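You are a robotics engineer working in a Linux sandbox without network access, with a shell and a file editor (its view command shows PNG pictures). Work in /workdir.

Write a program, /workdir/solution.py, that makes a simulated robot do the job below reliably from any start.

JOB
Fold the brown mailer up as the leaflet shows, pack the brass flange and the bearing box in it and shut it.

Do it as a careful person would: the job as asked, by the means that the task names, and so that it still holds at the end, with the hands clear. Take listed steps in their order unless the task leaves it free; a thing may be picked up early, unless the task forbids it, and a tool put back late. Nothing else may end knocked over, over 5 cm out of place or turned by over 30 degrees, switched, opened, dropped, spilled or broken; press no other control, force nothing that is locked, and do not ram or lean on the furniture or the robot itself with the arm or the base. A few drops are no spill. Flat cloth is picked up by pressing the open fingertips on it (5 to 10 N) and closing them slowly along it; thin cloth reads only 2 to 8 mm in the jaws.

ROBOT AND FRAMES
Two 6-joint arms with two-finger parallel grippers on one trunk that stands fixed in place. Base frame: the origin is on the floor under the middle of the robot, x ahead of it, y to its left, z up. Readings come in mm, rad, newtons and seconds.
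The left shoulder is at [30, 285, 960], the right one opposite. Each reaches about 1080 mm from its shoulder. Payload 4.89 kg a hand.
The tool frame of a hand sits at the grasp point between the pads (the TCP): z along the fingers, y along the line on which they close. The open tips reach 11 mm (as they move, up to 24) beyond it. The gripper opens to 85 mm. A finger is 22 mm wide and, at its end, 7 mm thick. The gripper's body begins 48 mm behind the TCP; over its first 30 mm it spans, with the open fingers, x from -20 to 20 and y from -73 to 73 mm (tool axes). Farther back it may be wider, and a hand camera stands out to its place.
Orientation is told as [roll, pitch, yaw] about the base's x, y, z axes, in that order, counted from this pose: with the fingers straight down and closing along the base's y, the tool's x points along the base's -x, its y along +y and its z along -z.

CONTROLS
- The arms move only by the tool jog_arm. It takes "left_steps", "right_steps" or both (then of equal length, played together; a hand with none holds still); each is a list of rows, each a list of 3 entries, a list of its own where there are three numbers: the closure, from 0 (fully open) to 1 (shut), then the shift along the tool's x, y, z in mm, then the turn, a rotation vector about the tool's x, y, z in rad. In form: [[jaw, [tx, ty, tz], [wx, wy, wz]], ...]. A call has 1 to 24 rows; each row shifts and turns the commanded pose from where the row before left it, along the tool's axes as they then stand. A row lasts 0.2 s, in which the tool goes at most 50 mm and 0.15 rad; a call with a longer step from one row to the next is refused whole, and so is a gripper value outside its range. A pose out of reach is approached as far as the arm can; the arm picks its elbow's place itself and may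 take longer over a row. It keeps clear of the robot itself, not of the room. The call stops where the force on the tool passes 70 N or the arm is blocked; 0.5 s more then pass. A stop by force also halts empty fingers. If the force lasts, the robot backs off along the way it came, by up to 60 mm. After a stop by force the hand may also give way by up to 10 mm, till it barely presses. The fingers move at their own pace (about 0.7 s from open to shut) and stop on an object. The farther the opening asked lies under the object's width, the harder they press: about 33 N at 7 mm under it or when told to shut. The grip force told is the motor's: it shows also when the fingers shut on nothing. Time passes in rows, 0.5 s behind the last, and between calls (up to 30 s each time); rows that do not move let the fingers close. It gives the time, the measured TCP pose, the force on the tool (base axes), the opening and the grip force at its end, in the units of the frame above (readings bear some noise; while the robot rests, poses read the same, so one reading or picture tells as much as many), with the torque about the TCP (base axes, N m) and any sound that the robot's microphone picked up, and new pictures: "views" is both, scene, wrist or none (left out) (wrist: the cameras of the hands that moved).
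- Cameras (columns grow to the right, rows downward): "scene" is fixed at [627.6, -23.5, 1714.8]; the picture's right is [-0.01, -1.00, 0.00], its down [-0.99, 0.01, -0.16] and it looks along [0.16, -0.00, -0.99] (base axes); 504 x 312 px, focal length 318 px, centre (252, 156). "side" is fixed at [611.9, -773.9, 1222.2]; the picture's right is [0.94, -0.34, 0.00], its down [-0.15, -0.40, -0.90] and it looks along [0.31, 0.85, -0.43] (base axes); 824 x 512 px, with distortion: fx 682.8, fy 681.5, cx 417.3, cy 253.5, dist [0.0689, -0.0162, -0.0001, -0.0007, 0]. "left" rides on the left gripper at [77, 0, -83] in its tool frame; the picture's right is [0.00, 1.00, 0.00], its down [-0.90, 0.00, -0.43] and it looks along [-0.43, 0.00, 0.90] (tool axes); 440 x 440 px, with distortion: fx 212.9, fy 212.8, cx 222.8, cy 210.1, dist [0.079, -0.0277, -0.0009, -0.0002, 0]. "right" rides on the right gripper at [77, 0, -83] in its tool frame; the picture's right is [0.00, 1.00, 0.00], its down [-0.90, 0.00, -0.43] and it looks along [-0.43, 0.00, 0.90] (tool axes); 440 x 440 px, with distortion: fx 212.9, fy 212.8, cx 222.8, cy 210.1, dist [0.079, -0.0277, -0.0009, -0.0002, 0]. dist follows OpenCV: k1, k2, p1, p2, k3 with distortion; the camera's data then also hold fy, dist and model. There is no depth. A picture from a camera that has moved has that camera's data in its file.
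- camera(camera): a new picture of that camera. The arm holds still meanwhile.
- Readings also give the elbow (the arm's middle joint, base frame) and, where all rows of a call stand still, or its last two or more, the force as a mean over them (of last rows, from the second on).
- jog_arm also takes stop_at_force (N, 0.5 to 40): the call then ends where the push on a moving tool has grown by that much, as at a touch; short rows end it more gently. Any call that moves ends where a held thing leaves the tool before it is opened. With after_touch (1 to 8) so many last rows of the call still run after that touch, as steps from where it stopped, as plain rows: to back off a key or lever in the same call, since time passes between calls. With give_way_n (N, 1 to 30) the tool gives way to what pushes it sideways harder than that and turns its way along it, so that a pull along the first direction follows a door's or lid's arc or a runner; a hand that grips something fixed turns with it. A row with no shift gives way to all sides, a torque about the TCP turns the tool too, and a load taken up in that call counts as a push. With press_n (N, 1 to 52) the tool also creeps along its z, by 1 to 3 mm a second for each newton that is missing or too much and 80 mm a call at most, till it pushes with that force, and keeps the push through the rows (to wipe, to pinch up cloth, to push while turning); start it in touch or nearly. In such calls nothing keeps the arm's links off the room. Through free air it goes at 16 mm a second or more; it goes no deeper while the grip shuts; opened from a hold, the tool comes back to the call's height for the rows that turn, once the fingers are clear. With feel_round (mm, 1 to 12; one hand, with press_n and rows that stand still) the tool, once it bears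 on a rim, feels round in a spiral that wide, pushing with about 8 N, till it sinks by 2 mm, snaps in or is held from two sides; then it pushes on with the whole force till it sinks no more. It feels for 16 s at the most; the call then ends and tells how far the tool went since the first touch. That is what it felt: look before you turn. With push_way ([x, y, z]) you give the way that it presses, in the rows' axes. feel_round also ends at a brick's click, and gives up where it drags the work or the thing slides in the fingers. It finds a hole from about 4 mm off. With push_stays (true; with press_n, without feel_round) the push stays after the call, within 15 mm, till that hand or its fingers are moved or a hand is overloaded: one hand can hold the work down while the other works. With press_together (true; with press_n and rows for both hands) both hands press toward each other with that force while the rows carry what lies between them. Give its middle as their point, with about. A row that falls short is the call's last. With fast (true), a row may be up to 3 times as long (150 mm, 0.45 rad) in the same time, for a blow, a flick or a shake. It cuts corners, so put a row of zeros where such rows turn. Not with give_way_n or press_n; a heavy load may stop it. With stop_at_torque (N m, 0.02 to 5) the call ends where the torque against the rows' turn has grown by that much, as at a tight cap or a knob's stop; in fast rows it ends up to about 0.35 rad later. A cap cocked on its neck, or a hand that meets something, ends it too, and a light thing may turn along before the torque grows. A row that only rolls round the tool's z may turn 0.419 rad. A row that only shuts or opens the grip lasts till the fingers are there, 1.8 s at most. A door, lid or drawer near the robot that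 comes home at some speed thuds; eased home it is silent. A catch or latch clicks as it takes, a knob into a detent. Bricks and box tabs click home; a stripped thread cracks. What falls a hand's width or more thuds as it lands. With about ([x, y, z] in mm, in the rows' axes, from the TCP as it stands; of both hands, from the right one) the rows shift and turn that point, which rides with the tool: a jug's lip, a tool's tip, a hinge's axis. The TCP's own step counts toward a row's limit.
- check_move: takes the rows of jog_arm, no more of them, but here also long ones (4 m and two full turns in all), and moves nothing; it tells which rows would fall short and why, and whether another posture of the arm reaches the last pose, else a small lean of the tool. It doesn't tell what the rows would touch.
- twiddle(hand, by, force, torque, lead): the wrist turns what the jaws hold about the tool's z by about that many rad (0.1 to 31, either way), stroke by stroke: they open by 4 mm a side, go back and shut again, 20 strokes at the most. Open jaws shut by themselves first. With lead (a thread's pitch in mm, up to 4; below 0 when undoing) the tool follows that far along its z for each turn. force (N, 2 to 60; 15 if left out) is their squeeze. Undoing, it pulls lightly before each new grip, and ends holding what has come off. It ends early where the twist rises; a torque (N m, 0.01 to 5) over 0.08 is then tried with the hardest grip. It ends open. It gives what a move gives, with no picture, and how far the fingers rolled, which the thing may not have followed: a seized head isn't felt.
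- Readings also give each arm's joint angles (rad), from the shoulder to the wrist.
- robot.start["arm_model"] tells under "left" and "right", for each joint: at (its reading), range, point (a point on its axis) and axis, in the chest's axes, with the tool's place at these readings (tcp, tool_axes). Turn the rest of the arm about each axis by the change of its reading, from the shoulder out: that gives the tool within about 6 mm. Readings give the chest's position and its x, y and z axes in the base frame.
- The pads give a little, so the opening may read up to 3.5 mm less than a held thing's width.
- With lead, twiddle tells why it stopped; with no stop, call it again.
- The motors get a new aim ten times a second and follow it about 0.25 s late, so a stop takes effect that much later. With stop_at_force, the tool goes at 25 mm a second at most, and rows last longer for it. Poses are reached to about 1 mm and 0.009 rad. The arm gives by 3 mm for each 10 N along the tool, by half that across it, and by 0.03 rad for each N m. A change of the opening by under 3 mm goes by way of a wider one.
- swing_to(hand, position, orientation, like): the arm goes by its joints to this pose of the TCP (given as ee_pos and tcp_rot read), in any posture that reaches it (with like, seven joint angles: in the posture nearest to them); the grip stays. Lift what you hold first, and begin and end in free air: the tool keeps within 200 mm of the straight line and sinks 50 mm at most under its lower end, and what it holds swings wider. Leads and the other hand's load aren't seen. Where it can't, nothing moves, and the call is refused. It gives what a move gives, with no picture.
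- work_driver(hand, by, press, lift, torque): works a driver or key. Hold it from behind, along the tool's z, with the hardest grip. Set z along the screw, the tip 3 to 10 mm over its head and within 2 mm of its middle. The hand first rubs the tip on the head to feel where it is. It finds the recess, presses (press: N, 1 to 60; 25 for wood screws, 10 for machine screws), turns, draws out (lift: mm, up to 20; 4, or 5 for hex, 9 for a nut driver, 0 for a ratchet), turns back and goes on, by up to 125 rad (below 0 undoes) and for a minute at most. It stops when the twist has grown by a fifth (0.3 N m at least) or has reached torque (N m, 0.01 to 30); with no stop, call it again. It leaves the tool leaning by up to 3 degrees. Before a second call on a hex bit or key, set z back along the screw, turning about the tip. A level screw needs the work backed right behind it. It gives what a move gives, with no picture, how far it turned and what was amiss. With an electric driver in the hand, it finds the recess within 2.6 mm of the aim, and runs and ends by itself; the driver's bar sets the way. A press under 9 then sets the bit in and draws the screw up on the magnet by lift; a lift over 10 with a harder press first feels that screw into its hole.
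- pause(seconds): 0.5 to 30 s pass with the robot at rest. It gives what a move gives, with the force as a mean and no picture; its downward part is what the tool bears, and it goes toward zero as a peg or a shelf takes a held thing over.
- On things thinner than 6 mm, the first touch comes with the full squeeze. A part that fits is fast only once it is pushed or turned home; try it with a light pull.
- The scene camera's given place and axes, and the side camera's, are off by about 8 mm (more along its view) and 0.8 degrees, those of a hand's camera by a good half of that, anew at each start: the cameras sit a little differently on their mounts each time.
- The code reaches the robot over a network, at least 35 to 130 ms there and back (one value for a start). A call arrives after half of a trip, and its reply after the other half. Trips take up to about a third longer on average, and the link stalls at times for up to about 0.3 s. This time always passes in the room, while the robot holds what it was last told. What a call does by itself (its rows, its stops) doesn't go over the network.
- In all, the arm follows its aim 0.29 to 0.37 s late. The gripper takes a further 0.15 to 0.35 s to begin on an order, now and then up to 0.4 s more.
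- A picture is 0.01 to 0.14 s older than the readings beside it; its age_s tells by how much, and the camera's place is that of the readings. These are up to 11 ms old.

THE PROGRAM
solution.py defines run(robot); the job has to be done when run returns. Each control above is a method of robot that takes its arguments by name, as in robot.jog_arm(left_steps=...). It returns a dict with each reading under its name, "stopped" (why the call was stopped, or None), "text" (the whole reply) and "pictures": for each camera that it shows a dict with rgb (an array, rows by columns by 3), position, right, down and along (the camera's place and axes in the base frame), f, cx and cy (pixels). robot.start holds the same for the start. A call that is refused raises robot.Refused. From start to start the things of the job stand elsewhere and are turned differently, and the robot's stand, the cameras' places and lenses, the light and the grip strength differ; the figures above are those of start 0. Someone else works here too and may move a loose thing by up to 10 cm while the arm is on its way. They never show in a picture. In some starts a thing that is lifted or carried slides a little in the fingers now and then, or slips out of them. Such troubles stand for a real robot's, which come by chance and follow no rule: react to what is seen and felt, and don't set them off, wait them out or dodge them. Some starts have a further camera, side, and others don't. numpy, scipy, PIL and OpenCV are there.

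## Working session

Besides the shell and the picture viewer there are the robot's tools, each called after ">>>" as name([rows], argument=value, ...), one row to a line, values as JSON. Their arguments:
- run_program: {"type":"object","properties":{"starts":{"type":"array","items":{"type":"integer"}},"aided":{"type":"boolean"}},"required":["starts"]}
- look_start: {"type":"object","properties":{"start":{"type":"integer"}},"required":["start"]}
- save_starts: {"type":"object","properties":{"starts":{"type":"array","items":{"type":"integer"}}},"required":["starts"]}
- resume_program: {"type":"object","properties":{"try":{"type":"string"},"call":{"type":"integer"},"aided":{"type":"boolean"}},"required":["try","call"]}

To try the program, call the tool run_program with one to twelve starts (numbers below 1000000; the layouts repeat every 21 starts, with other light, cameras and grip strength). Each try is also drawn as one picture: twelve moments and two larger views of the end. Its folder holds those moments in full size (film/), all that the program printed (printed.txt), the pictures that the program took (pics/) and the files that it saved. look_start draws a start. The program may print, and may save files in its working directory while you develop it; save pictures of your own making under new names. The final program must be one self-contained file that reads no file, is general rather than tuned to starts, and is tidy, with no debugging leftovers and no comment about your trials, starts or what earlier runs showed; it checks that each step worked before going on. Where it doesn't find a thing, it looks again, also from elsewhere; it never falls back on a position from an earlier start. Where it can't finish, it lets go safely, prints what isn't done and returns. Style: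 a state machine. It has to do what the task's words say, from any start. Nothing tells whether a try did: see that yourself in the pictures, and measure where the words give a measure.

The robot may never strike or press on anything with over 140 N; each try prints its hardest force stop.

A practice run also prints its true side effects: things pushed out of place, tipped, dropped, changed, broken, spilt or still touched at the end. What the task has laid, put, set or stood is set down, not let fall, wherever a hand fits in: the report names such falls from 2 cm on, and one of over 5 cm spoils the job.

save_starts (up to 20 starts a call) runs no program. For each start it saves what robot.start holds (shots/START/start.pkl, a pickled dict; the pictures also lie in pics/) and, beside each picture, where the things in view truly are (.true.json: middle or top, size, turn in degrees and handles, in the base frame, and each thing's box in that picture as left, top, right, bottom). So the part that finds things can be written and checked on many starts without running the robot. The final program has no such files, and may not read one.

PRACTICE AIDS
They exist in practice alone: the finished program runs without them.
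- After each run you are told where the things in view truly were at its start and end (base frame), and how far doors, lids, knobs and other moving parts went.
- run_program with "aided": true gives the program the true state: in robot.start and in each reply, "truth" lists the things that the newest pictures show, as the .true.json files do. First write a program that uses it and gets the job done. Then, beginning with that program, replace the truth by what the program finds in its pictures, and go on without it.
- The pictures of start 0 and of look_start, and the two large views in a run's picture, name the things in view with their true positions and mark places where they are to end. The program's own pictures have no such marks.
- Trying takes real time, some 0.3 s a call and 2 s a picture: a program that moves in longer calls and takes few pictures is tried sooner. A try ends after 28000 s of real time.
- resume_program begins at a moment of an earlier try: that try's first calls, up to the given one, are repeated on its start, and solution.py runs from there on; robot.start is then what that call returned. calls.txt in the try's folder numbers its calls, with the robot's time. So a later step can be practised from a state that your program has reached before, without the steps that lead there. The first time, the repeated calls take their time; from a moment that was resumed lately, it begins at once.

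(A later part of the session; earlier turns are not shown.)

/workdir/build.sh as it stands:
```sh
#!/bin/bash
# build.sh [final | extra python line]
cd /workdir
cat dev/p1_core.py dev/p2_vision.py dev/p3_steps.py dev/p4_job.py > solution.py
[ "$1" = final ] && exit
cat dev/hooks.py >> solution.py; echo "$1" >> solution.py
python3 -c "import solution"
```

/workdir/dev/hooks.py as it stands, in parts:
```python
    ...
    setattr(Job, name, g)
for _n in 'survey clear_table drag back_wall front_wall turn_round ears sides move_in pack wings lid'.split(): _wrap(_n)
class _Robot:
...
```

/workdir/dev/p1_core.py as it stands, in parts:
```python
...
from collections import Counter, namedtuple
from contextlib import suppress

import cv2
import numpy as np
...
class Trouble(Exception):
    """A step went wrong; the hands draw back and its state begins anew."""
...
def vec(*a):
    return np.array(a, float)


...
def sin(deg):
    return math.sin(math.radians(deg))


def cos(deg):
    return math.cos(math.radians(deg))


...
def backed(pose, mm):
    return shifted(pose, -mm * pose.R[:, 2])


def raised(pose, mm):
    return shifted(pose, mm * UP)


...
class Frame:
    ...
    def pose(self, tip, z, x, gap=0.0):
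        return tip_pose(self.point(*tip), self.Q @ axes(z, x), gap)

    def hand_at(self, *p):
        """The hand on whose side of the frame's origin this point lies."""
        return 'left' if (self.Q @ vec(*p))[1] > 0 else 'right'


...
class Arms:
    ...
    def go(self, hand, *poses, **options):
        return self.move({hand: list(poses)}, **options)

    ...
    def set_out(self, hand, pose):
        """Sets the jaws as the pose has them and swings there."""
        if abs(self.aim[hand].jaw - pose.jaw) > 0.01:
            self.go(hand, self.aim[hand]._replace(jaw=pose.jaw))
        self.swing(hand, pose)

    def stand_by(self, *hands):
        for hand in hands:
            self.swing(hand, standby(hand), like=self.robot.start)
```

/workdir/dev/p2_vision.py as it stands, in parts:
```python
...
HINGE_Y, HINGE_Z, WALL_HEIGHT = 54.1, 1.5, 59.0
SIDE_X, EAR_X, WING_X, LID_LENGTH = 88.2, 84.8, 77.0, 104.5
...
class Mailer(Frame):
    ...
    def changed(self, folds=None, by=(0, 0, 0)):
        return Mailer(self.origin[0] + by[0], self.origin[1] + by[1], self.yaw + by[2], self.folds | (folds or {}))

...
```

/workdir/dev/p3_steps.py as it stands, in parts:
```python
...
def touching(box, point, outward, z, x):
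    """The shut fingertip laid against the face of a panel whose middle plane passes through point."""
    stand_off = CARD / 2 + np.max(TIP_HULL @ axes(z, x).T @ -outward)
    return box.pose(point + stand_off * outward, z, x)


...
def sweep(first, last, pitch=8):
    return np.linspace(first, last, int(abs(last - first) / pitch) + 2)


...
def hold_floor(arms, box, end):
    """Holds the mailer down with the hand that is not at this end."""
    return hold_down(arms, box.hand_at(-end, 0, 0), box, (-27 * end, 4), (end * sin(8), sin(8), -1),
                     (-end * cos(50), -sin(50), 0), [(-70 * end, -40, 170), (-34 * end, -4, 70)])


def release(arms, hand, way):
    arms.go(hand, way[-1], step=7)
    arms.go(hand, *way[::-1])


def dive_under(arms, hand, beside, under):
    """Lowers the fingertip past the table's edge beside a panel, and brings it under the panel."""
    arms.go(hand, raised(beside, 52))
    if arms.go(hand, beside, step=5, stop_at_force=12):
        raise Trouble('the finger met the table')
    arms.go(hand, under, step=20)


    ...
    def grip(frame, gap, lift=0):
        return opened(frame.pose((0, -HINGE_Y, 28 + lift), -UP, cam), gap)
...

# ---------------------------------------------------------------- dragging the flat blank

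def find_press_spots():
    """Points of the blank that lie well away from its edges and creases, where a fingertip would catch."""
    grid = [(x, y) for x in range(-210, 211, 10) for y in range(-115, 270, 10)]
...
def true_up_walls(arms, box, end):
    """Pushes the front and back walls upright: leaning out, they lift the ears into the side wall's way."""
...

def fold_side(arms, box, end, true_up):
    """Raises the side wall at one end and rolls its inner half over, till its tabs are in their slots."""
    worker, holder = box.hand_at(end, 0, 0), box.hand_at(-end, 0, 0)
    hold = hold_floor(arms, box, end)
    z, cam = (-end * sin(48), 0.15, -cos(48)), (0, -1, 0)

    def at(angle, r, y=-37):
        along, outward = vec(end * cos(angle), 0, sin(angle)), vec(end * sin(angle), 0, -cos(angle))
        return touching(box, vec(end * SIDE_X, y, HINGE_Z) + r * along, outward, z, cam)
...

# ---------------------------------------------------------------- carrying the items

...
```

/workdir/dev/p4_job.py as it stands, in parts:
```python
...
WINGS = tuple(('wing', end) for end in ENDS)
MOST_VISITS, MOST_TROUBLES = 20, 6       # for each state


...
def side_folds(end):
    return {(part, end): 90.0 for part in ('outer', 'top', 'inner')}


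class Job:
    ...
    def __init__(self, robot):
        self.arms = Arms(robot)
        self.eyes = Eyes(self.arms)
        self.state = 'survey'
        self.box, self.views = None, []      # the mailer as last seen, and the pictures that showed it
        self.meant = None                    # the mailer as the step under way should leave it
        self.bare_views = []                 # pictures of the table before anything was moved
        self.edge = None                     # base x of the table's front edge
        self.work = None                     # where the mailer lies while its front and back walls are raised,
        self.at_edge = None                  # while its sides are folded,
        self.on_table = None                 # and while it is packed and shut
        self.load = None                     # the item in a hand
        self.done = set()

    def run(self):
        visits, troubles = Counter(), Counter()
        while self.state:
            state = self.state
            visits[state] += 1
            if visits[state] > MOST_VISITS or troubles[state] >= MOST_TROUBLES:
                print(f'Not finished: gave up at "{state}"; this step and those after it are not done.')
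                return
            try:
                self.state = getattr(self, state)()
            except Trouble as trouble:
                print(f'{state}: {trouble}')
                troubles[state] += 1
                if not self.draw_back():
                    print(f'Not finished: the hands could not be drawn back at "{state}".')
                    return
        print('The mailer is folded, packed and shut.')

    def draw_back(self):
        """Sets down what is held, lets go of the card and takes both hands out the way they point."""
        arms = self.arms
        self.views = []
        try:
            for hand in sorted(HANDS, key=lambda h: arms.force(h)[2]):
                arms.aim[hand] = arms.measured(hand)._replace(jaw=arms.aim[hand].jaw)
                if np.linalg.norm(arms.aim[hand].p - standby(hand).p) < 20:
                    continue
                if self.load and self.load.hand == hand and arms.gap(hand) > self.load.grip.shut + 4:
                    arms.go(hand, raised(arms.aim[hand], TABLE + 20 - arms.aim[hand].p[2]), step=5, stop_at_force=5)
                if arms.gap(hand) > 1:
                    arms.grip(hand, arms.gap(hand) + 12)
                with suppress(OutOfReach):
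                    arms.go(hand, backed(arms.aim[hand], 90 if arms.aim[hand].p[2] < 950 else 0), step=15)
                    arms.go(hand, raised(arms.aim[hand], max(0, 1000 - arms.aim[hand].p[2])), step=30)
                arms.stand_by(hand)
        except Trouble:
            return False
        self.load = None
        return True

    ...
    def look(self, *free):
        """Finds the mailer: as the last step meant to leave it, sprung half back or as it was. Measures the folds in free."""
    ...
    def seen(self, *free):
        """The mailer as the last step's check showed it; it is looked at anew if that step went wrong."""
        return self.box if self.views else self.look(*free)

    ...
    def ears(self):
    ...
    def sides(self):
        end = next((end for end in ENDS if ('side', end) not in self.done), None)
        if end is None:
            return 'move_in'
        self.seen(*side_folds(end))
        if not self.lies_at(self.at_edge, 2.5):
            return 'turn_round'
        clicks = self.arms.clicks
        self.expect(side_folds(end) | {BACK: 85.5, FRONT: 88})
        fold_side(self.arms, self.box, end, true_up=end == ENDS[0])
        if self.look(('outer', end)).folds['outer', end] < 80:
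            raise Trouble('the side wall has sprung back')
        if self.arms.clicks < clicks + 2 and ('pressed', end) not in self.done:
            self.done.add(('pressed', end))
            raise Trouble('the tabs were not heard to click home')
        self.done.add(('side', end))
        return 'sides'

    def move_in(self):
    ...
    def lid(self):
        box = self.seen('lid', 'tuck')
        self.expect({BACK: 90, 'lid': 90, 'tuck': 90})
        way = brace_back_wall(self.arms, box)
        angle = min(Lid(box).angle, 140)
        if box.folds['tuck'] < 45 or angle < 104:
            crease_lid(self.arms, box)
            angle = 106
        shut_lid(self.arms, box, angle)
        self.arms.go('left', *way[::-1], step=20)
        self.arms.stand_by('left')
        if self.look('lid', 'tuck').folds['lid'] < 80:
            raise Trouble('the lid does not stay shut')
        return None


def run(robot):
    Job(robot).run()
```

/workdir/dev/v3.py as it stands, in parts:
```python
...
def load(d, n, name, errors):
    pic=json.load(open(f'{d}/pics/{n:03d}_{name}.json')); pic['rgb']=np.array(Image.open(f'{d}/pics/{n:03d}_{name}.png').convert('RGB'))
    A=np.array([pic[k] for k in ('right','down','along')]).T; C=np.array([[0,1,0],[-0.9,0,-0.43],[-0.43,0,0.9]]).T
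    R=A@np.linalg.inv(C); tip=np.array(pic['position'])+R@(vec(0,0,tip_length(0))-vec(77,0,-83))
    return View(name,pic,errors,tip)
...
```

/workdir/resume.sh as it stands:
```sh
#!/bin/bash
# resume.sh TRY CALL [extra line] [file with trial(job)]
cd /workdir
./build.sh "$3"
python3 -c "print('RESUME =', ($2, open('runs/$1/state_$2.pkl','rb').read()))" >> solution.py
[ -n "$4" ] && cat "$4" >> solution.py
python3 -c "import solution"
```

```bash
cd /workdir && cat dev/p2_vision.py; cat runs/056_start39/log.txt | cut -c1-200
```

```text
# ---------------------------------------------------------------- the mailer's shape
# In the mailer's frame X runs to the right and Y toward the lid. "end" is a sign of X, "wall" a sign of Y.

CARD = 3.0
HINGE_Y, HINGE_Z, WALL_HEIGHT = 54.1, 1.5, 59.0
SIDE_X, EAR_X, WING_X, LID_LENGTH = 88.2, 84.8, 77.0, 104.5
MIDDLE = vec(0, 50, 0)                   # middle of the flat blank
BLANK_RADIUS = 233.0

Panel = namedtuple('Panel', 'parent hinge axis corners points outward')


def make_panel(parent, hinge, away, corners):
    """A panel of the flat blank that reaches from its crease in the direction away."""
    corners = np.array([(x, y, HINGE_Z) for x, y in corners], float)
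    points, outward = [], []
    for a, b in zip(corners, np.roll(corners, -1, 0)):
        count = int(np.linalg.norm(b - a) / 6)
        points += [a + (b - a) * (k + 0.5) / count for k in range(count)]
        outward += [np.cross(unit(b - a), UP)] * count
    sense = np.sign(cv2.contourArea(corners[:, :2].astype(np.float32), True))
    return Panel(parent, vec(*hinge, HINGE_Z), np.cross(vec(*away, 0), UP), corners, np.array(points), sense * np.array(outward))


def make_panels():
    def across_x(*half):
        return list(half) + [(-x, y) for x, y in half[::-1]]

    def across_y(end, *half):
        return [(end * x, y) for x, y in half] + [(end * x, -y) for x, y in half[::-1]]
    panels = {
        'floor': make_panel(None, (0, 0), (0, 1), across_x((88.2, -54.1), (88.2, 54.1))),
        ('wall', -1): make_panel('floor', (0, -HINGE_Y), (0, -1),
                                 across_x((3, -103.5), (8, -107), (10, -113.1), (85, -113.1), (85, -54.1))),
        ('wall', 1): make_panel('floor', (0, HINGE_Y), (0, 1), across_x((85, 54.1), (85, 113.1))),
        'lid': make_panel(('wall', 1), (0, 113.1), (0, 1), across_x((77, 113.1), (77, 217.6))),
        'tuck': make_panel('lid', (0, 217.6), (0, 1), across_x((75, 217.6), (75, 250), (70, 263), (57, 270)))}
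    for end in (-1, 1):
        for wall in (-1, 1):
            panels['ear', wall, end] = make_panel(('wall', wall), (end * EAR_X, 0), (end, 0), [
                (end * x, wall * y) for x, y in ((85, 111), (109, 109.5), (134.5, 95.5), (134.5, 61.5), (131, 57.3), (85, 57))])
        panels['wing', end] = make_panel('lid', (end * WING_X, 0), (end, 0), [
            (end * (WING_X + d), 113.1 + s) for s, d in ((3, 0), (7, 15), (16, 29), (30, 41), (47, 49), (82, 49), (100, 0))])
        panels['outer', end] = make_panel('floor', (end * SIDE_X, 0), (end, 0), across_y(end, (88.2, 55.5), (147.2, 55.5)))
        panels['top', end] = make_panel(('outer', end), (end * 147.2, 0), (end, 0), across_y(end, (147.2, 55), (154, 55)))
        panels['inner', end] = make_panel(('top', end), (end * 154, 0), (end, 0), across_y(
            end, (154, 52), (211, 48.5), (211, 37), (214, 36), (214, 20.5), (211, 19.5)))
    return panels


PANELS = make_panels()


class Mailer(Frame):
    """The mailer's place, and how far each panel is folded (degrees)."""

    def __init__(self, x, y, yaw, folds=None):
        super().__init__(x, y, yaw)
        self.folds = {name: 0.0 for name in PANELS} | (folds or {})

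    def changed(self, folds=None, by=(0, 0, 0)):
        return Mailer(self.origin[0] + by[0], self.origin[1] + by[1], self.yaw + by[2], self.folds | (folds or {}))

    def halfway_to(self, other):
        return self.changed({name: (fold + other.folds[name]) / 2 for name, fold in self.folds.items()},
                            vec(*(other.origin - self.origin)[:2], wrap(other.yaw - self.yaw)) / 2)

    def placed_panels(self):
        """Each panel with the turn and shift that take it from the flat blank to the base frame."""
        places = {None: (self.Q, self.origin)}
        for name, panel in PANELS.items():
            R, t = places[panel.parent]
            fold = turn(panel.axis, self.folds[name])
            places[name] = R @ fold, t + R @ (panel.hinge - fold @ panel.hinge)
            yield (panel, *places[name])

    def faces(self):
        return [(panel.corners + z * UP) @ R.T + t for panel, R, t in self.placed_panels() for z in (-CARD / 2, 0, CARD / 2)]

    def rim(self):
        """Points along all panels' edges, with the directions out of the panel and off its face."""
        parts = [(panel.points @ R.T + t, panel.outward @ R.T, np.tile(R[:, 2], (len(panel.points), 1)))
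                 for panel, R, t in self.placed_panels()]
        return [np.concatenate(part) for part in zip(*parts)]


# ---------------------------------------------------------------- pictures

def sample(image, uv):
    uv = np.asarray(uv, np.float32)
    return cv2.remap(image, uv[..., 0], uv[..., 1], cv2.INTER_LINEAR)


class Plan:
    """A patch of a level plane cut into square cells; rows run along base x, columns along base y."""

    def __init__(self, middle, reach, cell, height):
        self.cell = cell
        x, y = (m + cell * np.arange(-int(r / cell), int(r / cell) + 1) for m, r in zip(middle, reach))
        self.points = np.stack(np.meshgrid(x, y, [TABLE + height], indexing='ij'), -1)[:, :, 0]


class View:
    """A picture freed of distortion, with its colours taken relative to the table's grey."""

    def __init__(self, name, picture, errors, fingertip=None):
        self.name, self.errors = name, errors
        self.position = vec(*picture['position'])
        self.axes = np.array([picture[k] for k in ('right', 'down', 'along')], float)
        self.focal, self.centre = vec(picture['f'], picture.get('fy', picture['f'])), vec(picture['cx'], picture['cy'])
        lens = np.array([[self.focal[0], 0, self.centre[0]], [0, self.focal[1], self.centre[1]], [0, 0, 1]])
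        dist = np.asarray(picture.get('dist', np.zeros(5)), float)
        rgb = cv2.undistort(np.asarray(picture['rgb'], np.float32), lens, dist)
        self.valid = cv2.erode((cv2.undistort(np.ones(rgb.shape[:2], np.float32), lens, dist) > 0.99).astype(np.float32), None)
        if fingertip is not None:
            self.valid[int(self.project(fingertip)[1]) - 6:] = 0
        darkest = rgb.min(2) * self.valid
        white = np.median(rgb[darkest >= np.percentile(darkest[self.valid > 0], 90)], 0)
        r, g, b = cv2.split(cv2.GaussianBlur(rgb / white, None, 0.7))
        self.light, self.tan = (r + g + b) / 3, r - b
        self.warm, self.yellow = (r - b) / (r + g + b + 0.15), (2 * g - r - b) / (r + g + b + 0.15)
        self.card = np.clip((self.warm - 0.07) / 0.04, -1, 1) * self.valid

    def project(self, points, error=None):
        """error: how far the camera is from where it is said to be (mm, then degrees, in its own axes)."""
        error = self.errors[self.name] if error is None else error
        seen = ((points - self.position) @ self.axes.T - error[:3]) @ cv2.Rodrigues(np.radians(error[3:]))[0]
        return seen[..., :2] / np.maximum(seen[..., 2:], 1) * self.focal + self.centre

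    def from_above(self, image, plan):
        return sample(image * self.valid, self.project(plan.points))

    def silhouette(self, mailer, zoom=1):
        mask = np.zeros(np.multiply(self.valid.shape, zoom), np.uint8)
        for face in mailer.faces():
            corners = (np.clip(self.project(face), -2000, 2000) + 0.5) * zoom - 0.5
            cv2.fillPoly(mask, [np.round(16 * corners).astype(np.int32)], 1, shift=4)
        return mask

    def match_outline(self, mailer, reach):
        """Pairs the rim points on the mailer's outline with the nearest card edges within reach (px).

        Returns their indices, the face they lie on, the outline's normals, the edges' places, and which were found.
        """
        points, outward, off = mailer.rim()
        uv = self.project(points)
        along = self.project(points + np.cross(outward, off)) - uv
        normal = along[:, ::-1] * (1, -1) / (np.linalg.norm(along, axis=1, keepdims=True) + 1e-9)
        normal *= np.sign(np.sum(normal * (self.project(points + outward) - uv), 1))[:, None]
        face = np.sign(np.sum(normal * (self.project(points + off) - uv), 1))[:, None] * CARD / 2
        uv = self.project(points + face * off)
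        probes = uv[:, None] + normal[:, None] * vec(-3, -1.5, 1, 2.5, 4)[:, None]
        covered = sample(self.silhouette(mailer, 2).astype(np.float32), 2 * probes + 0.5) > 0.5
        index = np.flatnonzero((covered == (1, 1, 0, 0, 0)).all(1) & (sample(self.valid, probes) > 0.99).all(1))
        if not len(index):
            return index, face[index], normal[index], uv[index], np.zeros(0, bool)
        face, normal, uv = face[index], normal[index], uv[index]
        steps = np.arange(-reach, reach + 0.1, 0.25)

        def profile(image, shift):
            return sample(image, uv[:, None] + normal[:, None] * (steps + shift)[:, None])
        fall = profile(self.tan, -1) - profile(self.tan, 1)
        edge = (fall >= np.roll(fall, 1, 1)) & (fall >= np.roll(fall, -1, 1)) & (fall > 0.02)
        edge &= (profile(self.card, -2.5) > 0) & (profile(self.card, 2.5) < 0)
        edge[:, [0, -1]] = False
        best = np.argmax(edge * fall / (1 + (steps / reach) ** 2), 1)
        return index, face, normal, uv + normal * steps[best, None], edge.any(1)


def fit_mailer(views, mailer, free=(), calibrate=False, reaches=(12, 8, 5, 3, 3)):
    """Fits the mailer's place, the folds in free and, if asked, the cameras' errors to the card's outline.

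    Returns the mailer and the share of its outline that the pictures bear out.
    """
    errors = views[0].errors
    cameras = sorted({view.name for view in views}) if calibrate else []
    spread = np.concatenate([[50, 50, 20], [4] * len(free)]
                            + [np.repeat((3, 0.3), 3) * (2 if name == 'scene' else 1) for name in cameras])
    first = np.concatenate([np.zeros(3), [mailer.folds[name] for name in free]] + [np.zeros(6) for _ in cameras])
    x = first.copy()

    def unpack(x):
        return (mailer.changed(dict(zip(free, x[3:])), x[:3]),
                errors | dict(zip(cameras, x[3 + len(free):].reshape(-1, 6))))

    def misses(x):
        shape, error = unpack(x)
        points, _, off = shape.rim()
        return np.concatenate([np.sum(normal * (view.project(points[i] + face * off[i], error[view.name]) - edge), 1)
                               for view, (i, face, normal, edge, _) in zip(views, matches)])
    for reach in reaches:
        matches = [view.match_outline(unpack(x)[0], reach) for view in views]
        found = np.concatenate([match[4] for match in matches])
        if found.sum() < 30:
            return mailer, 0.0
        miss = misses(x)
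        slope = np.stack([(misses(x + 0.05 * e) - miss) / 0.05 for e in np.eye(len(x))], 1)
        step = np.zeros(len(x))
        for _ in range(6):
            weight = found / (1 + ((miss + slope @ step) / (reach / 5)) ** 2)
            step = -np.linalg.solve(slope.T * weight @ slope + np.diag(spread ** -2.0),
                                    slope.T * weight @ miss + (x - first) / spread ** 2)
        x += step
        errors.update(unpack(x)[1])
    return unpack(x)[0], float(np.mean(found & (np.abs(misses(x)) < 1.5)))


def search_mailer(views, mailer, reach, turns):
    """Coarse search: slides the mailer's silhouette over the table, up to reach (x, y) away, at each of the turns."""
    wide, near = (Plan(mailer.origin[:2], np.add(r, 400), 4, CARD) for r in (reach, (0, 0)))
    cards = [view.from_above(view.card, wide) for view in views]
    best = -np.inf, mailer
    for angle in turns:
        score = 0
        for view, card in zip(views, cards):
            inside = sample(view.silhouette(mailer.changed(by=(0, 0, angle))).astype(np.float32), view.project(near.points))
            score = score + cv2.matchTemplate(card, 2 * inside - cv2.dilate(inside, None, iterations=6), cv2.TM_CCORR)
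        shift = (np.unravel_index(np.argmax(score), score.shape) - (np.array(score.shape) - 1) / 2) * wide.cell
        if score.max() > best[0]:
            best = score.max(), mailer.changed(by=(*shift, angle))
    return best[1]


def likeliest(views, shapes):
    """Of these mailers, the one that covers most card and least else; the first one wins a near tie."""
    scores = [sum(np.sum(view.card * view.silhouette(shape)) for view in views) for shape in shapes]
    return shapes[int(np.argmax(scores)) if max(scores) > scores[0] + 40 else 0]


Item = namedtuple('Item', 'name width height')
BEARING_BOX, FLANGE = Item('bearing box', 56, 18), Item('brass flange', 54, 10)


def find_item(views, item, middle, reach, floor=0.0):
    """The blue or brass patch of the item's size within reach (x, y) of middle, or None."""
    plan = Plan(middle, reach, 1.0, floor + item.height / 2)
    best, place = 30, None
    for view in views:
        colour = -0.07 - view.warm if item is BEARING_BOX else view.yellow - 0.045
        mask = cv2.morphologyEx((view.from_above(colour, plan) > 0).astype(np.uint8), cv2.MORPH_OPEN, np.ones((2, 2)))
        mask = cv2.morphologyEx(mask, cv2.MORPH_CLOSE, cv2.getStructuringElement(cv2.MORPH_ELLIPSE, (25, 25)))
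        for contour in cv2.findContours(mask, cv2.RETR_EXTERNAL, cv2.CHAIN_APPROX_SIMPLE)[0]:
            centre, sides, angle = cv2.minAreaRect(contour)
            misfit = np.abs(np.subtract(sides, item.width + 2)).sum()
            if misfit < best and cv2.contourArea(contour) > 0.6 * sides[0] * sides[1]:
                best, place = misfit, Frame(*(plan.points[0, 0, :2] + centre[::-1]), -angle)
    return place


def find_table_edge(views, x, reach):
    """Base x of the table's front edge, where the dark floor ends: the sharpest rise in brightness near x."""
    plan = Plan((x, 30), (reach, 380), 1.0, 0)
    rise = 0
    for view in views:
        light, bare = view.from_above(view.light, plan), view.from_above(view.card, plan) < -0.99
        rise = rise + np.sum((light[6:] - light[:-6]) * (bare[6:] & bare[:-6]), 1)
    return float(plan.points[3 + np.argmax(rise), 0, 0])


def find_bare_table(views, plan):
    """The cells of the plan in which a picture shows the table's plain grey."""
    bare = np.zeros(plan.points.shape[:2], np.uint8)
    for view in views:
        plain = cv2.morphologyEx(view.light, cv2.MORPH_GRADIENT, np.ones((3, 3))) < 0.07
        bare |= view.from_above(plain & (view.light > 0.68) & (np.abs(view.warm) < 0.035), plan) > 0.99
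    return bare


def look_pose(target, z, x=(-1, 0, 0), distance=330.0):
    """A pose from which the hand's camera has the target in the middle of what the fingers leave free."""
    R = axes(z, x)
    return Pose(target - distance * R[:, 2] + (0.12 * (distance + 83) - 77) * R[:, 0], R, 1.0)


class Eyes:
    """Takes the pictures and keeps the cameras' errors."""

    def __init__(self, arms):
        self.arms = arms
        self.errors = {name: np.zeros(6) for name in ('scene', *HANDS)}

    def take(self, camera):
        picture = self.arms.robot.camera(camera=camera)['pictures'][camera]
        fingertip = backed(self.arms.measured(camera), -tip_length(0)).p if camera in HANDS else None
        return View(camera, picture, self.errors, fingertip)

    def overhead(self):
        """The scene camera's picture, with the arms drawn out of it."""
        for hand in HANDS:
            self.arms.swing(hand, Pose(vec(330, 500 * SIDE[hand], 1000), DOWN, 1.0))
        return [self.take('scene')]

    def from_both_sides(self, target, rounds=((0, 330),)):
        """Pictures from both hands, a pair for each roll of the wrists and distance in rounds."""
        views = []
        for roll, distance in rounds:
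            for hand in HANDS:
                z = (0.45, -0.5 * SIDE[hand], -1)
                self.arms.swing(hand, look_pose(target, z, turn(z, roll) @ (-1, 0, 0), distance))
            views += [self.take(hand) for hand in HANDS]
        return views
survey c0
  edge 680.0 err [ 0.2 -0.4] [-0.  -1.5 -4.8  0.2  0.3 -0.6] [-2.4  0.5  3.9  0.2 -0.2  0.2] [ 1.2  3.4  3.9 -0.3 -0.1  0.1]
clear_table c22
  item brass f scene [ 861.  -299.5] err=[ 3.  -1.5] -45
  item brass f right [ 859.8 -297.7] err=[1.8 0.3] -45
  item brass f right [ 858.4 -297.7] err=[0.4 0.3] 9
clear_table c42
  item brass f scene [ 947.2 -316.9] err=[ 3.2 -1.9] 28
  item bearing scene [864.7 355.2] err=[2.7 1.2] 1
drag c48
  look c52 t=73 [153.9 -82.5] 50.2 q=0.95 err=[-0.1 -0.5] 0.2  | 
  look c60 t=91 [117.3 -82.9] 3.8 q=0.95 err=[-0.7  0.1] -0.2  | 
drag c60
  look c68 t=106 [ 29.8 -70.9] 0.6 q=0.96 err=[-0.2  0.1] -0.4  | 
drag c68
back_wall c70
    pause 89 [-2.7  8.8 11.6] [ 1.4 -1.2 20. ]
  look c99 t=176 [ 29.7 -75.5] -0.0 q=0.89 err=[-0.3 -0.5] -0.0 wall+=86/86 lid=1/1 | 
front_wall c99
    pause 110 [ 0.4  3.5 21.8] [-2.  -4.  12.2]
  look c120 t=230 [ 29.4 -73.6] -1.6 q=0.85 err=[-0.6  0.4] -0.6 wall-=88/86 wall+=86/85 | ear--=-13 ear-+=-13
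turn_round c120
  look c133 t=256 [12.2 -1.1] -90.2 q=0.77 err=[ 0.2 -0.1] -0.2  | ear--=-13 ear-+=-13
turn_round c133
ears c133
    pause 141 [-2.2  1.1 22.1] [-0.2 -0.8  0.1]
    pause 145 [-0.1  0.3 21.5] [ 0.4 -0.9  0.1]
  look c156 t=310 [12.  -1.5] -90.3 q=0.96 err=[0.  0.5] -0.3 wall+=77/85 | wall-=80 ear--=-13
ears c156
    pause 164 [-0.4  0.7  0.3] [-2.5 -2.4 22.1]
    pause 168 [0.7 0.4 0.6] [-1.8 -0.4 21.8]
  look c179 t=367 [12.6 -1.1] -90.2 q=0.97 err=[-0.4 -0.1] -0.2 wall+=78/85 | wall-=78
ears c179
sides c179
    206 heard: click, click
  look c222 t=445 [12.7 -0.7] -90.1 q=0.96 err=[-0.3  0.3] -0.1 outer+=90/90 | ear-+=89 ear++=89
sides c222
    245 heard: click, click
  look c256 t=507 [12.5 -0.1] -90.2 q=0.95 err=[-0.5 -0.1] -0.2 outer-=90/90 | ear--=89 ear-+=89 ear++=89
sides c256
```

```bash
cd /workdir && python3 - <<'E'
import pickle
st=pickle.load(open('runs/056_start39/state_222.pkl','rb'))
print(st['done'], st['state'], st['box'][:3])
st['done'].discard(('side',1))
pickle.dump(st,open('runs/055_start39/state_222.pkl','wb'))
E
cat > dev/trial.py <<'E'
def trial(job):
    job.look(('outer', 1))
    for k, t in TR.items():
        if 'now' in t: print(k, round(t['now'], 1), np.array(t.get('centre', (0,0,0))))
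    print(TR[''])
E
./resume.sh 055_start39 222 "" dev/trial.py
```

```text
{('ears', 1), ('side', 1), ('ears', -1)} sides (np.float64(692.6893005974887), np.float64(-0.7104211360497023), np.float64(-90.08459446113928))
```

>>> resume_program(try="055_start39", call=222, aided=true)

```text
start 39: the program ran to its end; ended at 460 s after 6 calls; force stops 0; side effects: none; picture: runs/057_start39/film.png
truly, at the start (base frame, mm): brown mailer middle [834.0, -82.0, 741.0], turned 50.0 degrees; brass flange middle [858.0, -298.0, 748.0], turned -90.0 degrees; brown mailer inside top [831.0, -80.0, 743.0], turned 50.0 degrees; bearing box middle [862.0, 354.0, 749.0], turned -136.0 degrees; brown mailer left inner wall middle [717.0, -223.0, 741.0], turned to 0.0 degrees (shut 90.0, open 0.0); brown mailer left wall top middle [738.0, -198.0, 741.0], turned to 0.0 degrees (shut 90.0, open 0.0); brown mailer left outer wall middle [759.0, -173.0, 741.0], turned to -0.0 degrees (shut 90.0, open 0.0); brown mailer left back ear middle [702.0, -113.0, 741.0], turned to 0.0 degrees (shut 90.0, open 0.0); brown mailer left front ear middle [828.0, -218.0, 741.0], turned to -0.0 degrees (shut 90.0, open 0.0); brown mailer left lid wing middle [644.0, -52.0, 741.0], turned to 0.0 degrees (shut 90.0, open 0.0); brown mailer back wall middle [770.0, -29.0, 741.0], turned to -0.0 degrees (shut 90.0, open 0.0); brown mailer front wall middle [898.0, -135.0, 741.0], turned to 0.0 degrees (shut 90.0, open 0.0); brown mailer lid middle [707.0, 23.0, 741.0], turned to -0.0 degrees (shut 90.0, open 0.0); brown mailer tuck flap middle [647.0, 73.0, 741.0], turned to -0.0 degrees (shut 90.0, open 0.0)
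truly, at the end (base frame, mm): brown mailer middle [692.0, 0.0, 741.0], turned -90.0 degrees; brass flange middle [943.0, -310.0, 748.0], turned -91.0 degrees; brown mailer inside top [696.0, 0.0, 743.0], turned -90.0 degrees; bearing box middle [862.0, 354.0, 749.0], turned -136.0 degrees; brown mailer left inner wall middle [692.0, 183.0, 742.0], turned to -0.0 degrees (shut 90.0, open 0.0); brown mailer left wall top middle [692.0, 150.0, 742.0], turned to -0.0 degrees (shut 90.0, open 0.0); brown mailer right wall top middle [693.0, -86.0, 802.0], turned to 69.9 degrees (shut 90.0, open 0.0); brown mailer right front ear middle [660.0, -86.0, 771.0], turned to 89.5 degrees (shut 90.0, open 0.0); brown mailer left front ear middle [660.0, 87.0, 771.0], turned to 84.6 degrees (shut 90.0, open 0.0); brown mailer right lid wing middle [755.0, -99.0, 853.0], turned to 0.0 degrees (shut 90.0, open 0.0); brown mailer left lid wing middle [755.0, 98.0, 853.0], turned to 0.1 degrees (shut 90.0, open 0.0); brown mailer left outer wall middle [692.0, 118.0, 742.0], turned to 0.2 degrees (shut 90.0, open 0.0); brown mailer right outer wall middle [693.0, -89.0, 771.0], turned to 89.8 degrees (shut 90.0, open 0.0); brown mailer right inner wall middle [693.0, -81.0, 774.0], turned to 108.1 degrees (shut 90.0, open 0.0); brown mailer right back ear middle [725.0, -85.0, 772.0], turned to 89.5 degrees (shut 90.0, open 0.0); brown mailer left back ear middle [725.0, 87.0, 772.0], turned to 85.0 degrees (shut 90.0, open 0.0)
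truly, parts that move: brown mailer left inner wall turns from 90 (shut) to 0 (open) degrees: 0 at the start, 0 to 0 on the way, -0 at the end; brown mailer left wall top turns from 90 (shut) to 0 (open) degrees: 0 at the start, 0 to 0 on the way, -0 at the end; brown mailer left outer wall turns from 90 (shut) to 0 (open) degrees: -0 at the start, -2 to 0.3 on the way, 0.2 at the end; brown mailer left back ear turns from 90 (shut) to 0 (open) degrees: 0 at the start, -26.8 to 145.2 on the way, 85 at the end; brown mailer left front ear turns from 90 (shut) to 0 (open) degrees: -0 at the start, -28.4 to 144.2 on the way, 84.6 at the end; brown mailer left lid wing turns from 90 (shut) to 0 (open) degrees: 0 at the start, 0 to 0.1 on the way, 0.1 at the end; brown mailer back wall turns from 90 (shut) to 0 (open) degrees: -0 at the start, -0 to 147.6 on the way, 85.2 at the end; brown mailer front wall turns from 90 (shut) to 0 (open) degrees: 0 at the start, -0.1 to 147.1 on the way, 85.3 at the end
tuck flap 0.9 [760.   0. 931.]
right lid wing 0.0 [755. -99. 853.]
left lid wing 0.1 [755.  98. 853.]
right wall top 69.9 [693. -86. 802.]
lid 0.8 [755.   0. 853.]
left front ear 84.6 [660.  87. 771.]
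right front ear 89.5 [660. -86. 771.]
right inner wall 108.1 [693. -81. 774.]
right outer wall 89.8 [693. -89. 771.]
left back ear 85.0 [725.  87. 772.]
right back ear 89.5 [725. -85. 772.]
front wall 85.3 [636.   0. 771.]
{'name': 'brown mailer', 'centre': [692.0, 0.0, 741.0], 'size': [176.0, 108.0, 3.0], 'yaw': -90.0, 'tilt': 0, 'foot_top_z': [740.0, 743.0]}
```

```bash
cd /workdir && cp -r dev dev_backup_054 && python3 - <<'E'
s=open('dev/p3_steps.py').read()
a=s.index('def fold_side(arms'); b=s.index('# ---------------------------------------------------------------- carrying the items')
new='''def astride_side(box, end, tilt, x, height, gap):
    """The open jaws over the side wall, the outer fingertip at (x, height)."""
    inward = vec(-end * cos(tilt), 0, sin(tilt))
    return box.pose(vec(end * x, -3, height) + inward * gap / 2, (-end * sin(tilt), 0.08, -cos(tilt)), (0, -1, 0), gap)


def roll_side(arms, box, end, true_up):
    """Raises the side wall at one end and rolls its inner half over the ears. The jaws stay astride it."""
    worker, astride = box.hand_at(end, 0, 0), partial(astride_side, box, end)
    z, cam = (-end * sin(48), 0.15, -cos(48)), (0, -1, 0)

    def at(angle, r, y=-37):
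        along, outward = vec(end * cos(angle), 0, sin(angle)), vec(end * sin(angle), 0, -cos(angle))
        return touching(box, vec(end * SIDE_X, y, HINGE_Z) + r * along, outward, z, cam)
    half_rolled = box.folds['top', end] + box.folds['inner', end] > 45
    if half_rolled:
        behind = [astride(60, SIDE_X + 50 * cos(angle), 50 * sin(angle), 52)
                  for angle in sweep(np.clip(box.folds['outer', end] - 18, 12, 60), 72)]
        first = raised(backed(behind[0], 80), 20)
    else:
        beside, under = (box.pose((end * x, -37, -36), z, cam) for x in (232, 197))
        first = raised(beside, 130)
    if true_up:
        true_up_walls(arms, box, end)
        arms.go(worker, first)
    else:
        arms.set_out(worker, raised(first, 50))
    if half_rolled:
        arms.go(worker, first, backed(behind[0], 50), step=30)
        arms.go(worker, *behind, step=10)
    else:
        dive_under(arms, worker, beside, under)
        arms.go(worker, *[at(angle, 105 - angle / 6) for angle in range(0, 61, 10)], at(72, 88, -18), at(72, 78, -3), step=20)
        arms.grip(worker, 52)
    roll = (60, 104, 54), (60, 90, 52), (45, 90, 48), (30, 90, 42), (18, 90, 35), (8, 90, 28)
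    arms.go(worker, *[astride(*point, 52) for point in roll], step=10, twist=0.08)
    if arms.gap(worker) > 70:
        raise Trouble('the side wall does not roll over')
    for point in (6, 90, 22, 40), (3, 90, 14, 28), (0, 91, 11, 28):
        arms.go(worker, astride(*point), step=10, twist=0.08, rest=2)
    if arms.gap(worker) > 42:
        raise Trouble('the inner wall is caught on an ear')


def seat_tabs(arms, box, end):
    """Squeezes the side wall between the jaws till its tabs are at their slots, and presses them in from above."""
    worker, astride = box.hand_at(end, 0, 0), partial(astride_side, box, end, 0)

    def on_top(height):
        return box.pose((end * EAR_X, 0, height), (0, 0.08, -1), (0, -1, 0))
    for x, height, gap in (81, 12, 18), (EAR_X, 14, 4), (EAR_X, 11, 9), (EAR_X, 9, 12):
        arms.go(worker, astride(x + gap / 2, height, gap), step=10, twist=0.08, rest=4)
    arms.go(worker, astride(98, 12, 26), rest=2)
    arms.go(worker, astride(98, 80, 26), step=25)
    arms.go(worker, on_top(80), rest=3)
    if arms.gap(worker) > 2:
        raise Trouble('the side wall has come up with the jaws')
    arms.go(worker, on_top(67), on_top(51), step=5, rest=2)
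    arms.go(worker, on_top(70), step=7)
    arms.go(worker, on_top(170))


def fold_side(arms, box, end, true_up):
    """Folds the double wall at one end; if it stands already, its tabs are only seated again."""
    worker, holder = box.hand_at(end, 0, 0), box.hand_at(-end, 0, 0)
    hold = hold_floor(arms, box, end)
    if box.folds['outer', end] >= 80 and box.folds['top', end] + box.folds['inner', end] > 150:
        arms.set_out(worker, astride_side(box, end, 0, 98, 170, 34))
        arms.go(worker, astride_side(box, end, 0, 98, 70, 34), step=30)
        if arms.go(worker, astride_side(box, end, 0, 98, 12, 34), step=5, stop_at_force=8):
            raise Trouble('a finger came down on the side wall')
    else:
        roll_side(arms, box, end, true_up)
    arms.go(holder, raised(hold[-1], -4), step=5)        # just off the floor, which jerks as the tabs scrape over it
    seat_tabs(arms, box, end)
    release(arms, holder, hold)
    arms.stand_by(worker, holder)


'''
open('dev/p3_steps.py','w').write(s[:a]+new+s[b:])
s=open('dev/p1_core.py').read()
s=s.replace("from contextlib import suppress\n","from contextlib import suppress\nfrom functools import partial\n")
open('dev/p1_core.py','w').write(s)
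E
cat > dev/trial.py <<'E'
def trial(job):
    global SPY
    job.look(*side_folds(1))
    SPY = ('right', ['side' if 'side' in job.arms.robot.r.start.get('cams', []) else 'scene'], [('outer', 1), ('top', 1), ('inner', 1)])
    fold_side(job.arms, job.box, 1, True)
    SPY = None
    job.look(*side_folds(1))
    print('\n'.join(LOG)); print('\n'.join(LOUD))
E
./resume.sh 055_start39 222 "" dev/trial.py
```

```text
(no output)
```

>>> resume_program(try="055_start39", call=222, aided=true)

```text
start 39: the program ran to its end; ended at 508 s after 47 calls; force stops 0; side effects: none; picture: runs/058_start39/film.png
truly, at the start (base frame, mm): brown mailer middle [834.0, -82.0, 741.0], turned 50.0 degrees; brass flange middle [858.0, -298.0, 748.0], turned -90.0 degrees; brown mailer inside top [831.0, -80.0, 743.0], turned 50.0 degrees; bearing box middle [862.0, 354.0, 749.0], turned -136.0 degrees; brown mailer left inner wall middle [717.0, -223.0, 741.0], turned to 0.0 degrees (shut 90.0, open 0.0); brown mailer left wall top middle [738.0, -198.0, 741.0], turned to 0.0 degrees (shut 90.0, open 0.0); brown mailer left outer wall middle [759.0, -173.0, 741.0], turned to -0.0 degrees (shut 90.0, open 0.0); brown mailer left back ear middle [702.0, -113.0, 741.0], turned to 0.0 degrees (shut 90.0, open 0.0); brown mailer left front ear middle [828.0, -218.0, 741.0], turned to -0.0 degrees (shut 90.0, open 0.0); brown mailer left lid wing middle [644.0, -52.0, 741.0], turned to 0.0 degrees (shut 90.0, open 0.0); brown mailer back wall middle [770.0, -29.0, 741.0], turned to -0.0 degrees (shut 90.0, open 0.0); brown mailer front wall middle [898.0, -135.0, 741.0], turned to 0.0 degrees (shut 90.0, open 0.0); brown mailer lid middle [707.0, 23.0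, 741.0], turned to -0.0 degrees (shut 90.0, open 0.0); brown mailer tuck flap middle [647.0, 73.0, 741.0], turned to -0.0 degrees (shut 90.0, open 0.0)
truly, at the end (base frame, mm): brown mailer middle [694.0, -2.0, 741.0], turned -90.0 degrees; brass flange middle [943.0, -310.0, 748.0], turned -91.0 degrees; brown mailer inside top [698.0, -2.0, 743.0], turned -90.0 degrees; bearing box middle [862.0, 354.0, 749.0], turned -136.0 degrees; brown mailer left inner wall middle [694.0, 181.0, 742.0], turned to -0.0 degrees (shut 90.0, open 0.0); brown mailer left wall top middle [694.0, 149.0, 742.0], turned to -0.0 degrees (shut 90.0, open 0.0); brown mailer right front ear middle [661.0, -87.0, 771.0], turned to 89.4 degrees (shut 90.0, open 0.0); brown mailer right wall top middle [694.0, -87.0, 801.0], turned to 89.5 degrees (shut 90.0, open 0.0); brown mailer left front ear middle [661.0, 85.0, 771.0], turned to 84.5 degrees (shut 90.0, open 0.0); brown mailer right lid wing middle [757.0, -100.0, 853.0], turned to 0.0 degrees (shut 90.0, open 0.0); brown mailer right outer wall middle [694.0, -90.0, 771.0], turned to 89.5 degrees (shut 90.0, open 0.0); brown mailer left lid wing middle [756.0, 97.0, 853.0], turned to 0.1 degrees (shut 90.0, open 0.0); brown mailer left outer wall middle [694.0, 116.0, 742.0], turned to 0.2 degrees (shut 90.0, open 0.0); brown mailer right inner wall middle [694.0, -83.0, 772.0], turned to 89.8 degrees (shut 90.0, open 0.0); brown mailer left back ear middle [727.0, 85.0, 772.0], turned to 85.0 degrees (shut 90.0, open 0.0); brown mailer front wall middle [637.0, -2.0, 771.0], turned to 85.3 degrees (shut 90.0, open 0.0)
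truly, parts that move: brown mailer left inner wall turns from 90 (shut) to 0 (open) degrees: 0 at the start, 0 to 0 on the way, -0 at the end; brown mailer left wall top turns from 90 (shut) to 0 (open) degrees: 0 at the start, 0 to 0 on the way, -0 at the end; brown mailer left outer wall turns from 90 (shut) to 0 (open) degrees: -0 at the start, -0 to 0.3 on the way, 0.2 at the end; brown mailer left back ear turns from 90 (shut) to 0 (open) degrees: 0 at the start, 0 to 85 on the way, 85 at the end; brown mailer left front ear turns from 90 (shut) to 0 (open) degrees: -0 at the start, -0 to 84.6 on the way, 84.5 at the end; brown mailer left lid wing turns from 90 (shut) to 0 (open) degrees: 0 at the start, 0 to 0.1 on the way, 0.1 at the end; brown mailer back wall turns from 90 (shut) to 0 (open) degrees: -0 at the start, -0 to 85.2 on the way, 85.2 at the end; brown mailer front wall turns from 90 (shut) to 0 (open) degrees: 0 at the start, 0 to 85.3 on the way, 85.3 at the end
7 0.2 0.3]
229 swing l p=[648.9  73.  933.8] g=0.0 F=[0.1 0.  0.3]
230 jog_a l p=[693.   29.9 777. ] g=0.0 F=[-0.6 -0.2 -0.2]
231 jog_a l p=[693.3  29.8 768. ] g=0.0 F=[-5.8  2.1 23. ]
232 jog_a l p=[693.3  29.8 768. ] g=0.0 F=[-2.6  2.3 21.3]
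233 jog_a l p=[693.3  29.8 768. ] g=0.0 F=[-3.2  1.4 22.1] | r p=[ 519.9 -329.1  959.2] g=33.8 F=[-0. -0. -0.]
      [693.   0.] -90.0 outer+=90 top+=70 inner+=108
235 swing l p=[693.4  29.8 768. ] g=0.0 F=[-3.1  1.2 20.4] | r p=[687.6 -81.4 933.7] g=33.8 F=[-1.   1.4 -0.6]
236 jog_a l p=[693.4  29.8 768. ] g=0.0 F=[-3.1  0.6 22.4] | r p=[686.7 -81.1 833. ] g=33.8 F=[-0.2 -1.2  0.6]
      [693.   0.] -90.0 outer+=90 top+=70 inner+=108
238 jog_a l p=[693.5  29.8 768. ] g=0.0 F=[-3.   2.1 22.8] | r p=[686.4 -81.9 775.8] g=33.8 F=[-0.5 -0.1  0.5]
      [693.   0.] -90.0 outer+=90 top+=70 inner+=108
240 jog_a l p=[693.2  29.9 772.7] g=0.0 F=[-0.2  0.1 -0.4]
241 jog_a r p=[686.7 -81.8 776.5] g=17.8 F=[ 0.1 -0.  -0.2]
      [693.   0.] -90.0 outer+=90 top+=70 inner+=108
243 jog_a r p=[687.8 -86.5 778.5] g=9.3 F=[ 0.2 -0.3 -0.1]
      [694.  -1.] -90.0 outer+=90 top+=70 inner+=110
245 jog_a r p=[687.8 -86.6 775.3] g=9.3 F=[ 0.  -0.1 -0.1]
      [694.  -1.] -90.0 outer+=90 top+=76 inner+=104
247 jog_a r p=[688.  -86.7 774.2] g=11.8 F=[ 0.  -0.1  0.1]
      [694.  -2.] -90.0 outer+=90 top+=76 inner+=103
249 jog_a r p=[688.  -86.4 776.3] g=25.7 F=[-0.1  0.1  0.1]
      [694.  -2.] -90.0 outer+=90 top+=76 inner+=103
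251 jog_a r p=[688.6 -85.1 845. ] g=25.7 F=[ 0.  -0.8 -0.2]
      [694.  -2.] -90.0 outer+=90 top+=76 inner+=103
253 jog_a r p=[690.9 -85.3 845.1] g=0.0 F=[-0.1 -0.   0.1]
      [694.  -2.] -90.0 outer+=90 top+=76 inner+=103
255 jog_a r p=[691.1 -84.7 826. ] g=0.0 F=[-4.   0.7 20.4]
      [694.  -2.] -90.0 outer+=90 top+=91 inner+=90
257 jog_a r p=[690.9 -85.3 834.1] g=0.0 F=[-0.1  0.4  0.6]
      [694.  -2.] -90.0 outer+=90 top+=90 inner+=90
259 jog_a r p=[691.  -87.9 936.1] g=0.0 F=[ 0.   0.4 -0.2]
      [694.  -2.] -90.0 outer+=90 top+=90 inner+=90
261 jog_a l p=[692.9  30.1 776.8] g=0.0 F=[ 0.2 -1.   1. ]
262 jog_a l p=[648.5  71.7 933.8] g=0.0 F=[-0.9  0.2 -0.6]
263 swing r p=[ 519.9 -330.6  959.9] g=0.0 F=[-1.2  0.2 -0.5]
264 swing l p=[519.6 330.3 959.7] g=0.0 F=[-1.3 -0.4 -0.2]
265 swing l p=[ 594.6  141.2 1073.2] g=0.0 F=[-0.2 -0.3 -1.2]
266 swing r p=[ 594.6 -141.4 1073.1] g=0.0 F=[0.8 0.8 0.9]
269 jog_a l p=[519.  330.6 960.6] g=0.0 F=[-0.1 -0.5 -0.6] | r p=[ 520.  -329.9  958.9] g=0.0 F=[-0.8  0.5 -0.1]
```

```bash
cd /workdir && cat runs/058_start39/log.txt | cut -c1-200; grep -h "heard" runs/0[45]*/log.txt 2>/dev/null | awk '{$1="";print}' | sort | uniq -c; for f in runs/05[0-3]*/log.txt; do awk '/^sides/{s=$2; sub("c","",s)} /heard/{print $1-s, $3,$4}' $f; done | sort | uniq -c
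```

```text
  look c228 t=460 [12.7 -0.4] -90.0 q=0.95 err=[ 0.7 -0.4] 0.0 outer+=90/90 top+=90/70 inner+=90/108 | ear-+=90
    255 heard: click, click
  look c269 t=508 [14.1 -1.9] -90.0 q=0.94 err=[0.1 0.1] -0.0 outer+=90/90 top+=89/90 inner+=90/90 | ear-+=89
     45  heard: click, click
      1  heard: thud
      1 23 click, click
      1 34 click, click
      1 58 thud 
```

```bash
cd /workdir && python3 - <<'E'
s=open('dev/p3_steps.py').read()
s=s.replace('''

# ---------------------------------------------------------------- dragging the flat blank
''','''

def push_mailer(arms, box, distance):
    """Pushes the shut mailer along its Y, with both fingertips low on the front wall."""
    def at(y):
        return box.pose((0, y - HINGE_Y - 7, 22), (0, sin(35), -cos(35)), (0, -1, 0), 60)
    arms.set_out('right', raised(at(-30), 120))
    arms.go('right', at(-15), step=30)
    if arms.go('right', at(distance), step=5, stop_at_force=10):
        raise Trouble('the mailer does not slide')
    arms.go('right', at(distance - 25), raised(at(distance - 35), 120), step=25)
    arms.stand_by('right')


# ---------------------------------------------------------------- dragging the flat blank
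''')
open('dev/p3_steps.py','w').write(s)

s=open('dev/p4_job.py').read()
s=s.replace('''MOST_VISITS, MOST_TROUBLES = 20, 6       # for each state
''','''MOST_VISITS, MOST_TROUBLES = 20, 8       # for each state
MOST_SEATINGS = 4                        # for each side wall
STATES = {'survey': 'finding the blank',
          'clear_table': 'making room for it',
          'drag': "dragging it to the table's edge",
          'back_wall': 'raising the back wall',
          'front_wall': 'raising the front wall',
          'turn_round': 'turning the mailer round',
          'ears': 'folding the ears in',
          'sides': 'rolling the side walls over',
          'move_in': 'moving the mailer onto the table',
          'pack': 'packing the bearing box and the flange',
          'wings': "folding the lid's wings",
          'lid': 'shutting the lid',
          'push_in': 'pushing the shut mailer away from the edge'}
''')
old=s[s.index("    def run(self):"):s.index("    def draw_back(self):")]
new='''    def run(self):
        visits, troubles = Counter(), Counter()
        while self.state and visits[self.state] < MOST_VISITS and troubles[self.state] < MOST_TROUBLES:
            visits[self.state] += 1
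            try:
                self.state = getattr(self, self.state)()
            except Trouble as trouble:
                print(f'{self.state}: {trouble}')
                troubles[self.state] += 1
                if not self.draw_back():
                    print('The hands could not be drawn back.')
                    break
        if self.state:
            print('Not done:', '; '.join(list(STATES.values())[list(STATES).index(self.state):]))
        else:
            print('The mailer is folded, packed and shut.')

'''
s=s.replace(old,new)
s=s.replace('''        self.done = set()

''','''        self.done = set()
        self.clicks, self.seatings = Counter(), Counter()        # at each end

''')
s=s.replace('''        if self.look(('outer', end)).folds['outer', end] < 80:
            raise Trouble('the side wall has sprung back')
        if self.arms.clicks < clicks + 2 and ('pressed', end) not in self.done:
            self.done.add(('pressed', end))
            raise Trouble('the tabs were not heard to click home')
        self.done.add(('side', end))
        return 'sides'
''','''        self.clicks[end] += self.arms.clicks - clicks
        if self.look(('outer', end)).folds['outer', end] < 80:
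            raise Trouble('the side wall has sprung back')
        self.seatings[end] += 1
        if self.clicks[end] < 2:
            print('sides: the tabs were not heard to click home')
        if self.clicks[end] >= 2 or self.seatings[end] == MOST_SEATINGS:
            self.done.add(('side', end))
        return 'sides'
''')
s=s.replace('''            raise Trouble('the lid does not stay shut')
        return None
''','''            raise Trouble('the lid does not stay shut')
        return 'push_in'

    def push_in(self):
        box = self.seen('lid', 'tuck')
        if box.folds['lid'] < 80:
            return 'lid'
        distance = self.edge + 85 - box.origin[0]
        if distance < 15:
            return None
        self.meant = box.changed(by=box.Q @ vec(0, distance, 0))
        push_mailer(self.arms, box, distance)
        self.look('lid', 'tuck')
        return 'push_in'
''')
open('dev/p4_job.py','w').write(s)
s=open('dev/hooks.py').read()
s=s.replace("pack wings lid'.split()","pack wings lid push_in'.split()")
open('dev/hooks.py','w').write(s)
E
./resume.sh 055_start39 222
```

```text
(no output)
```

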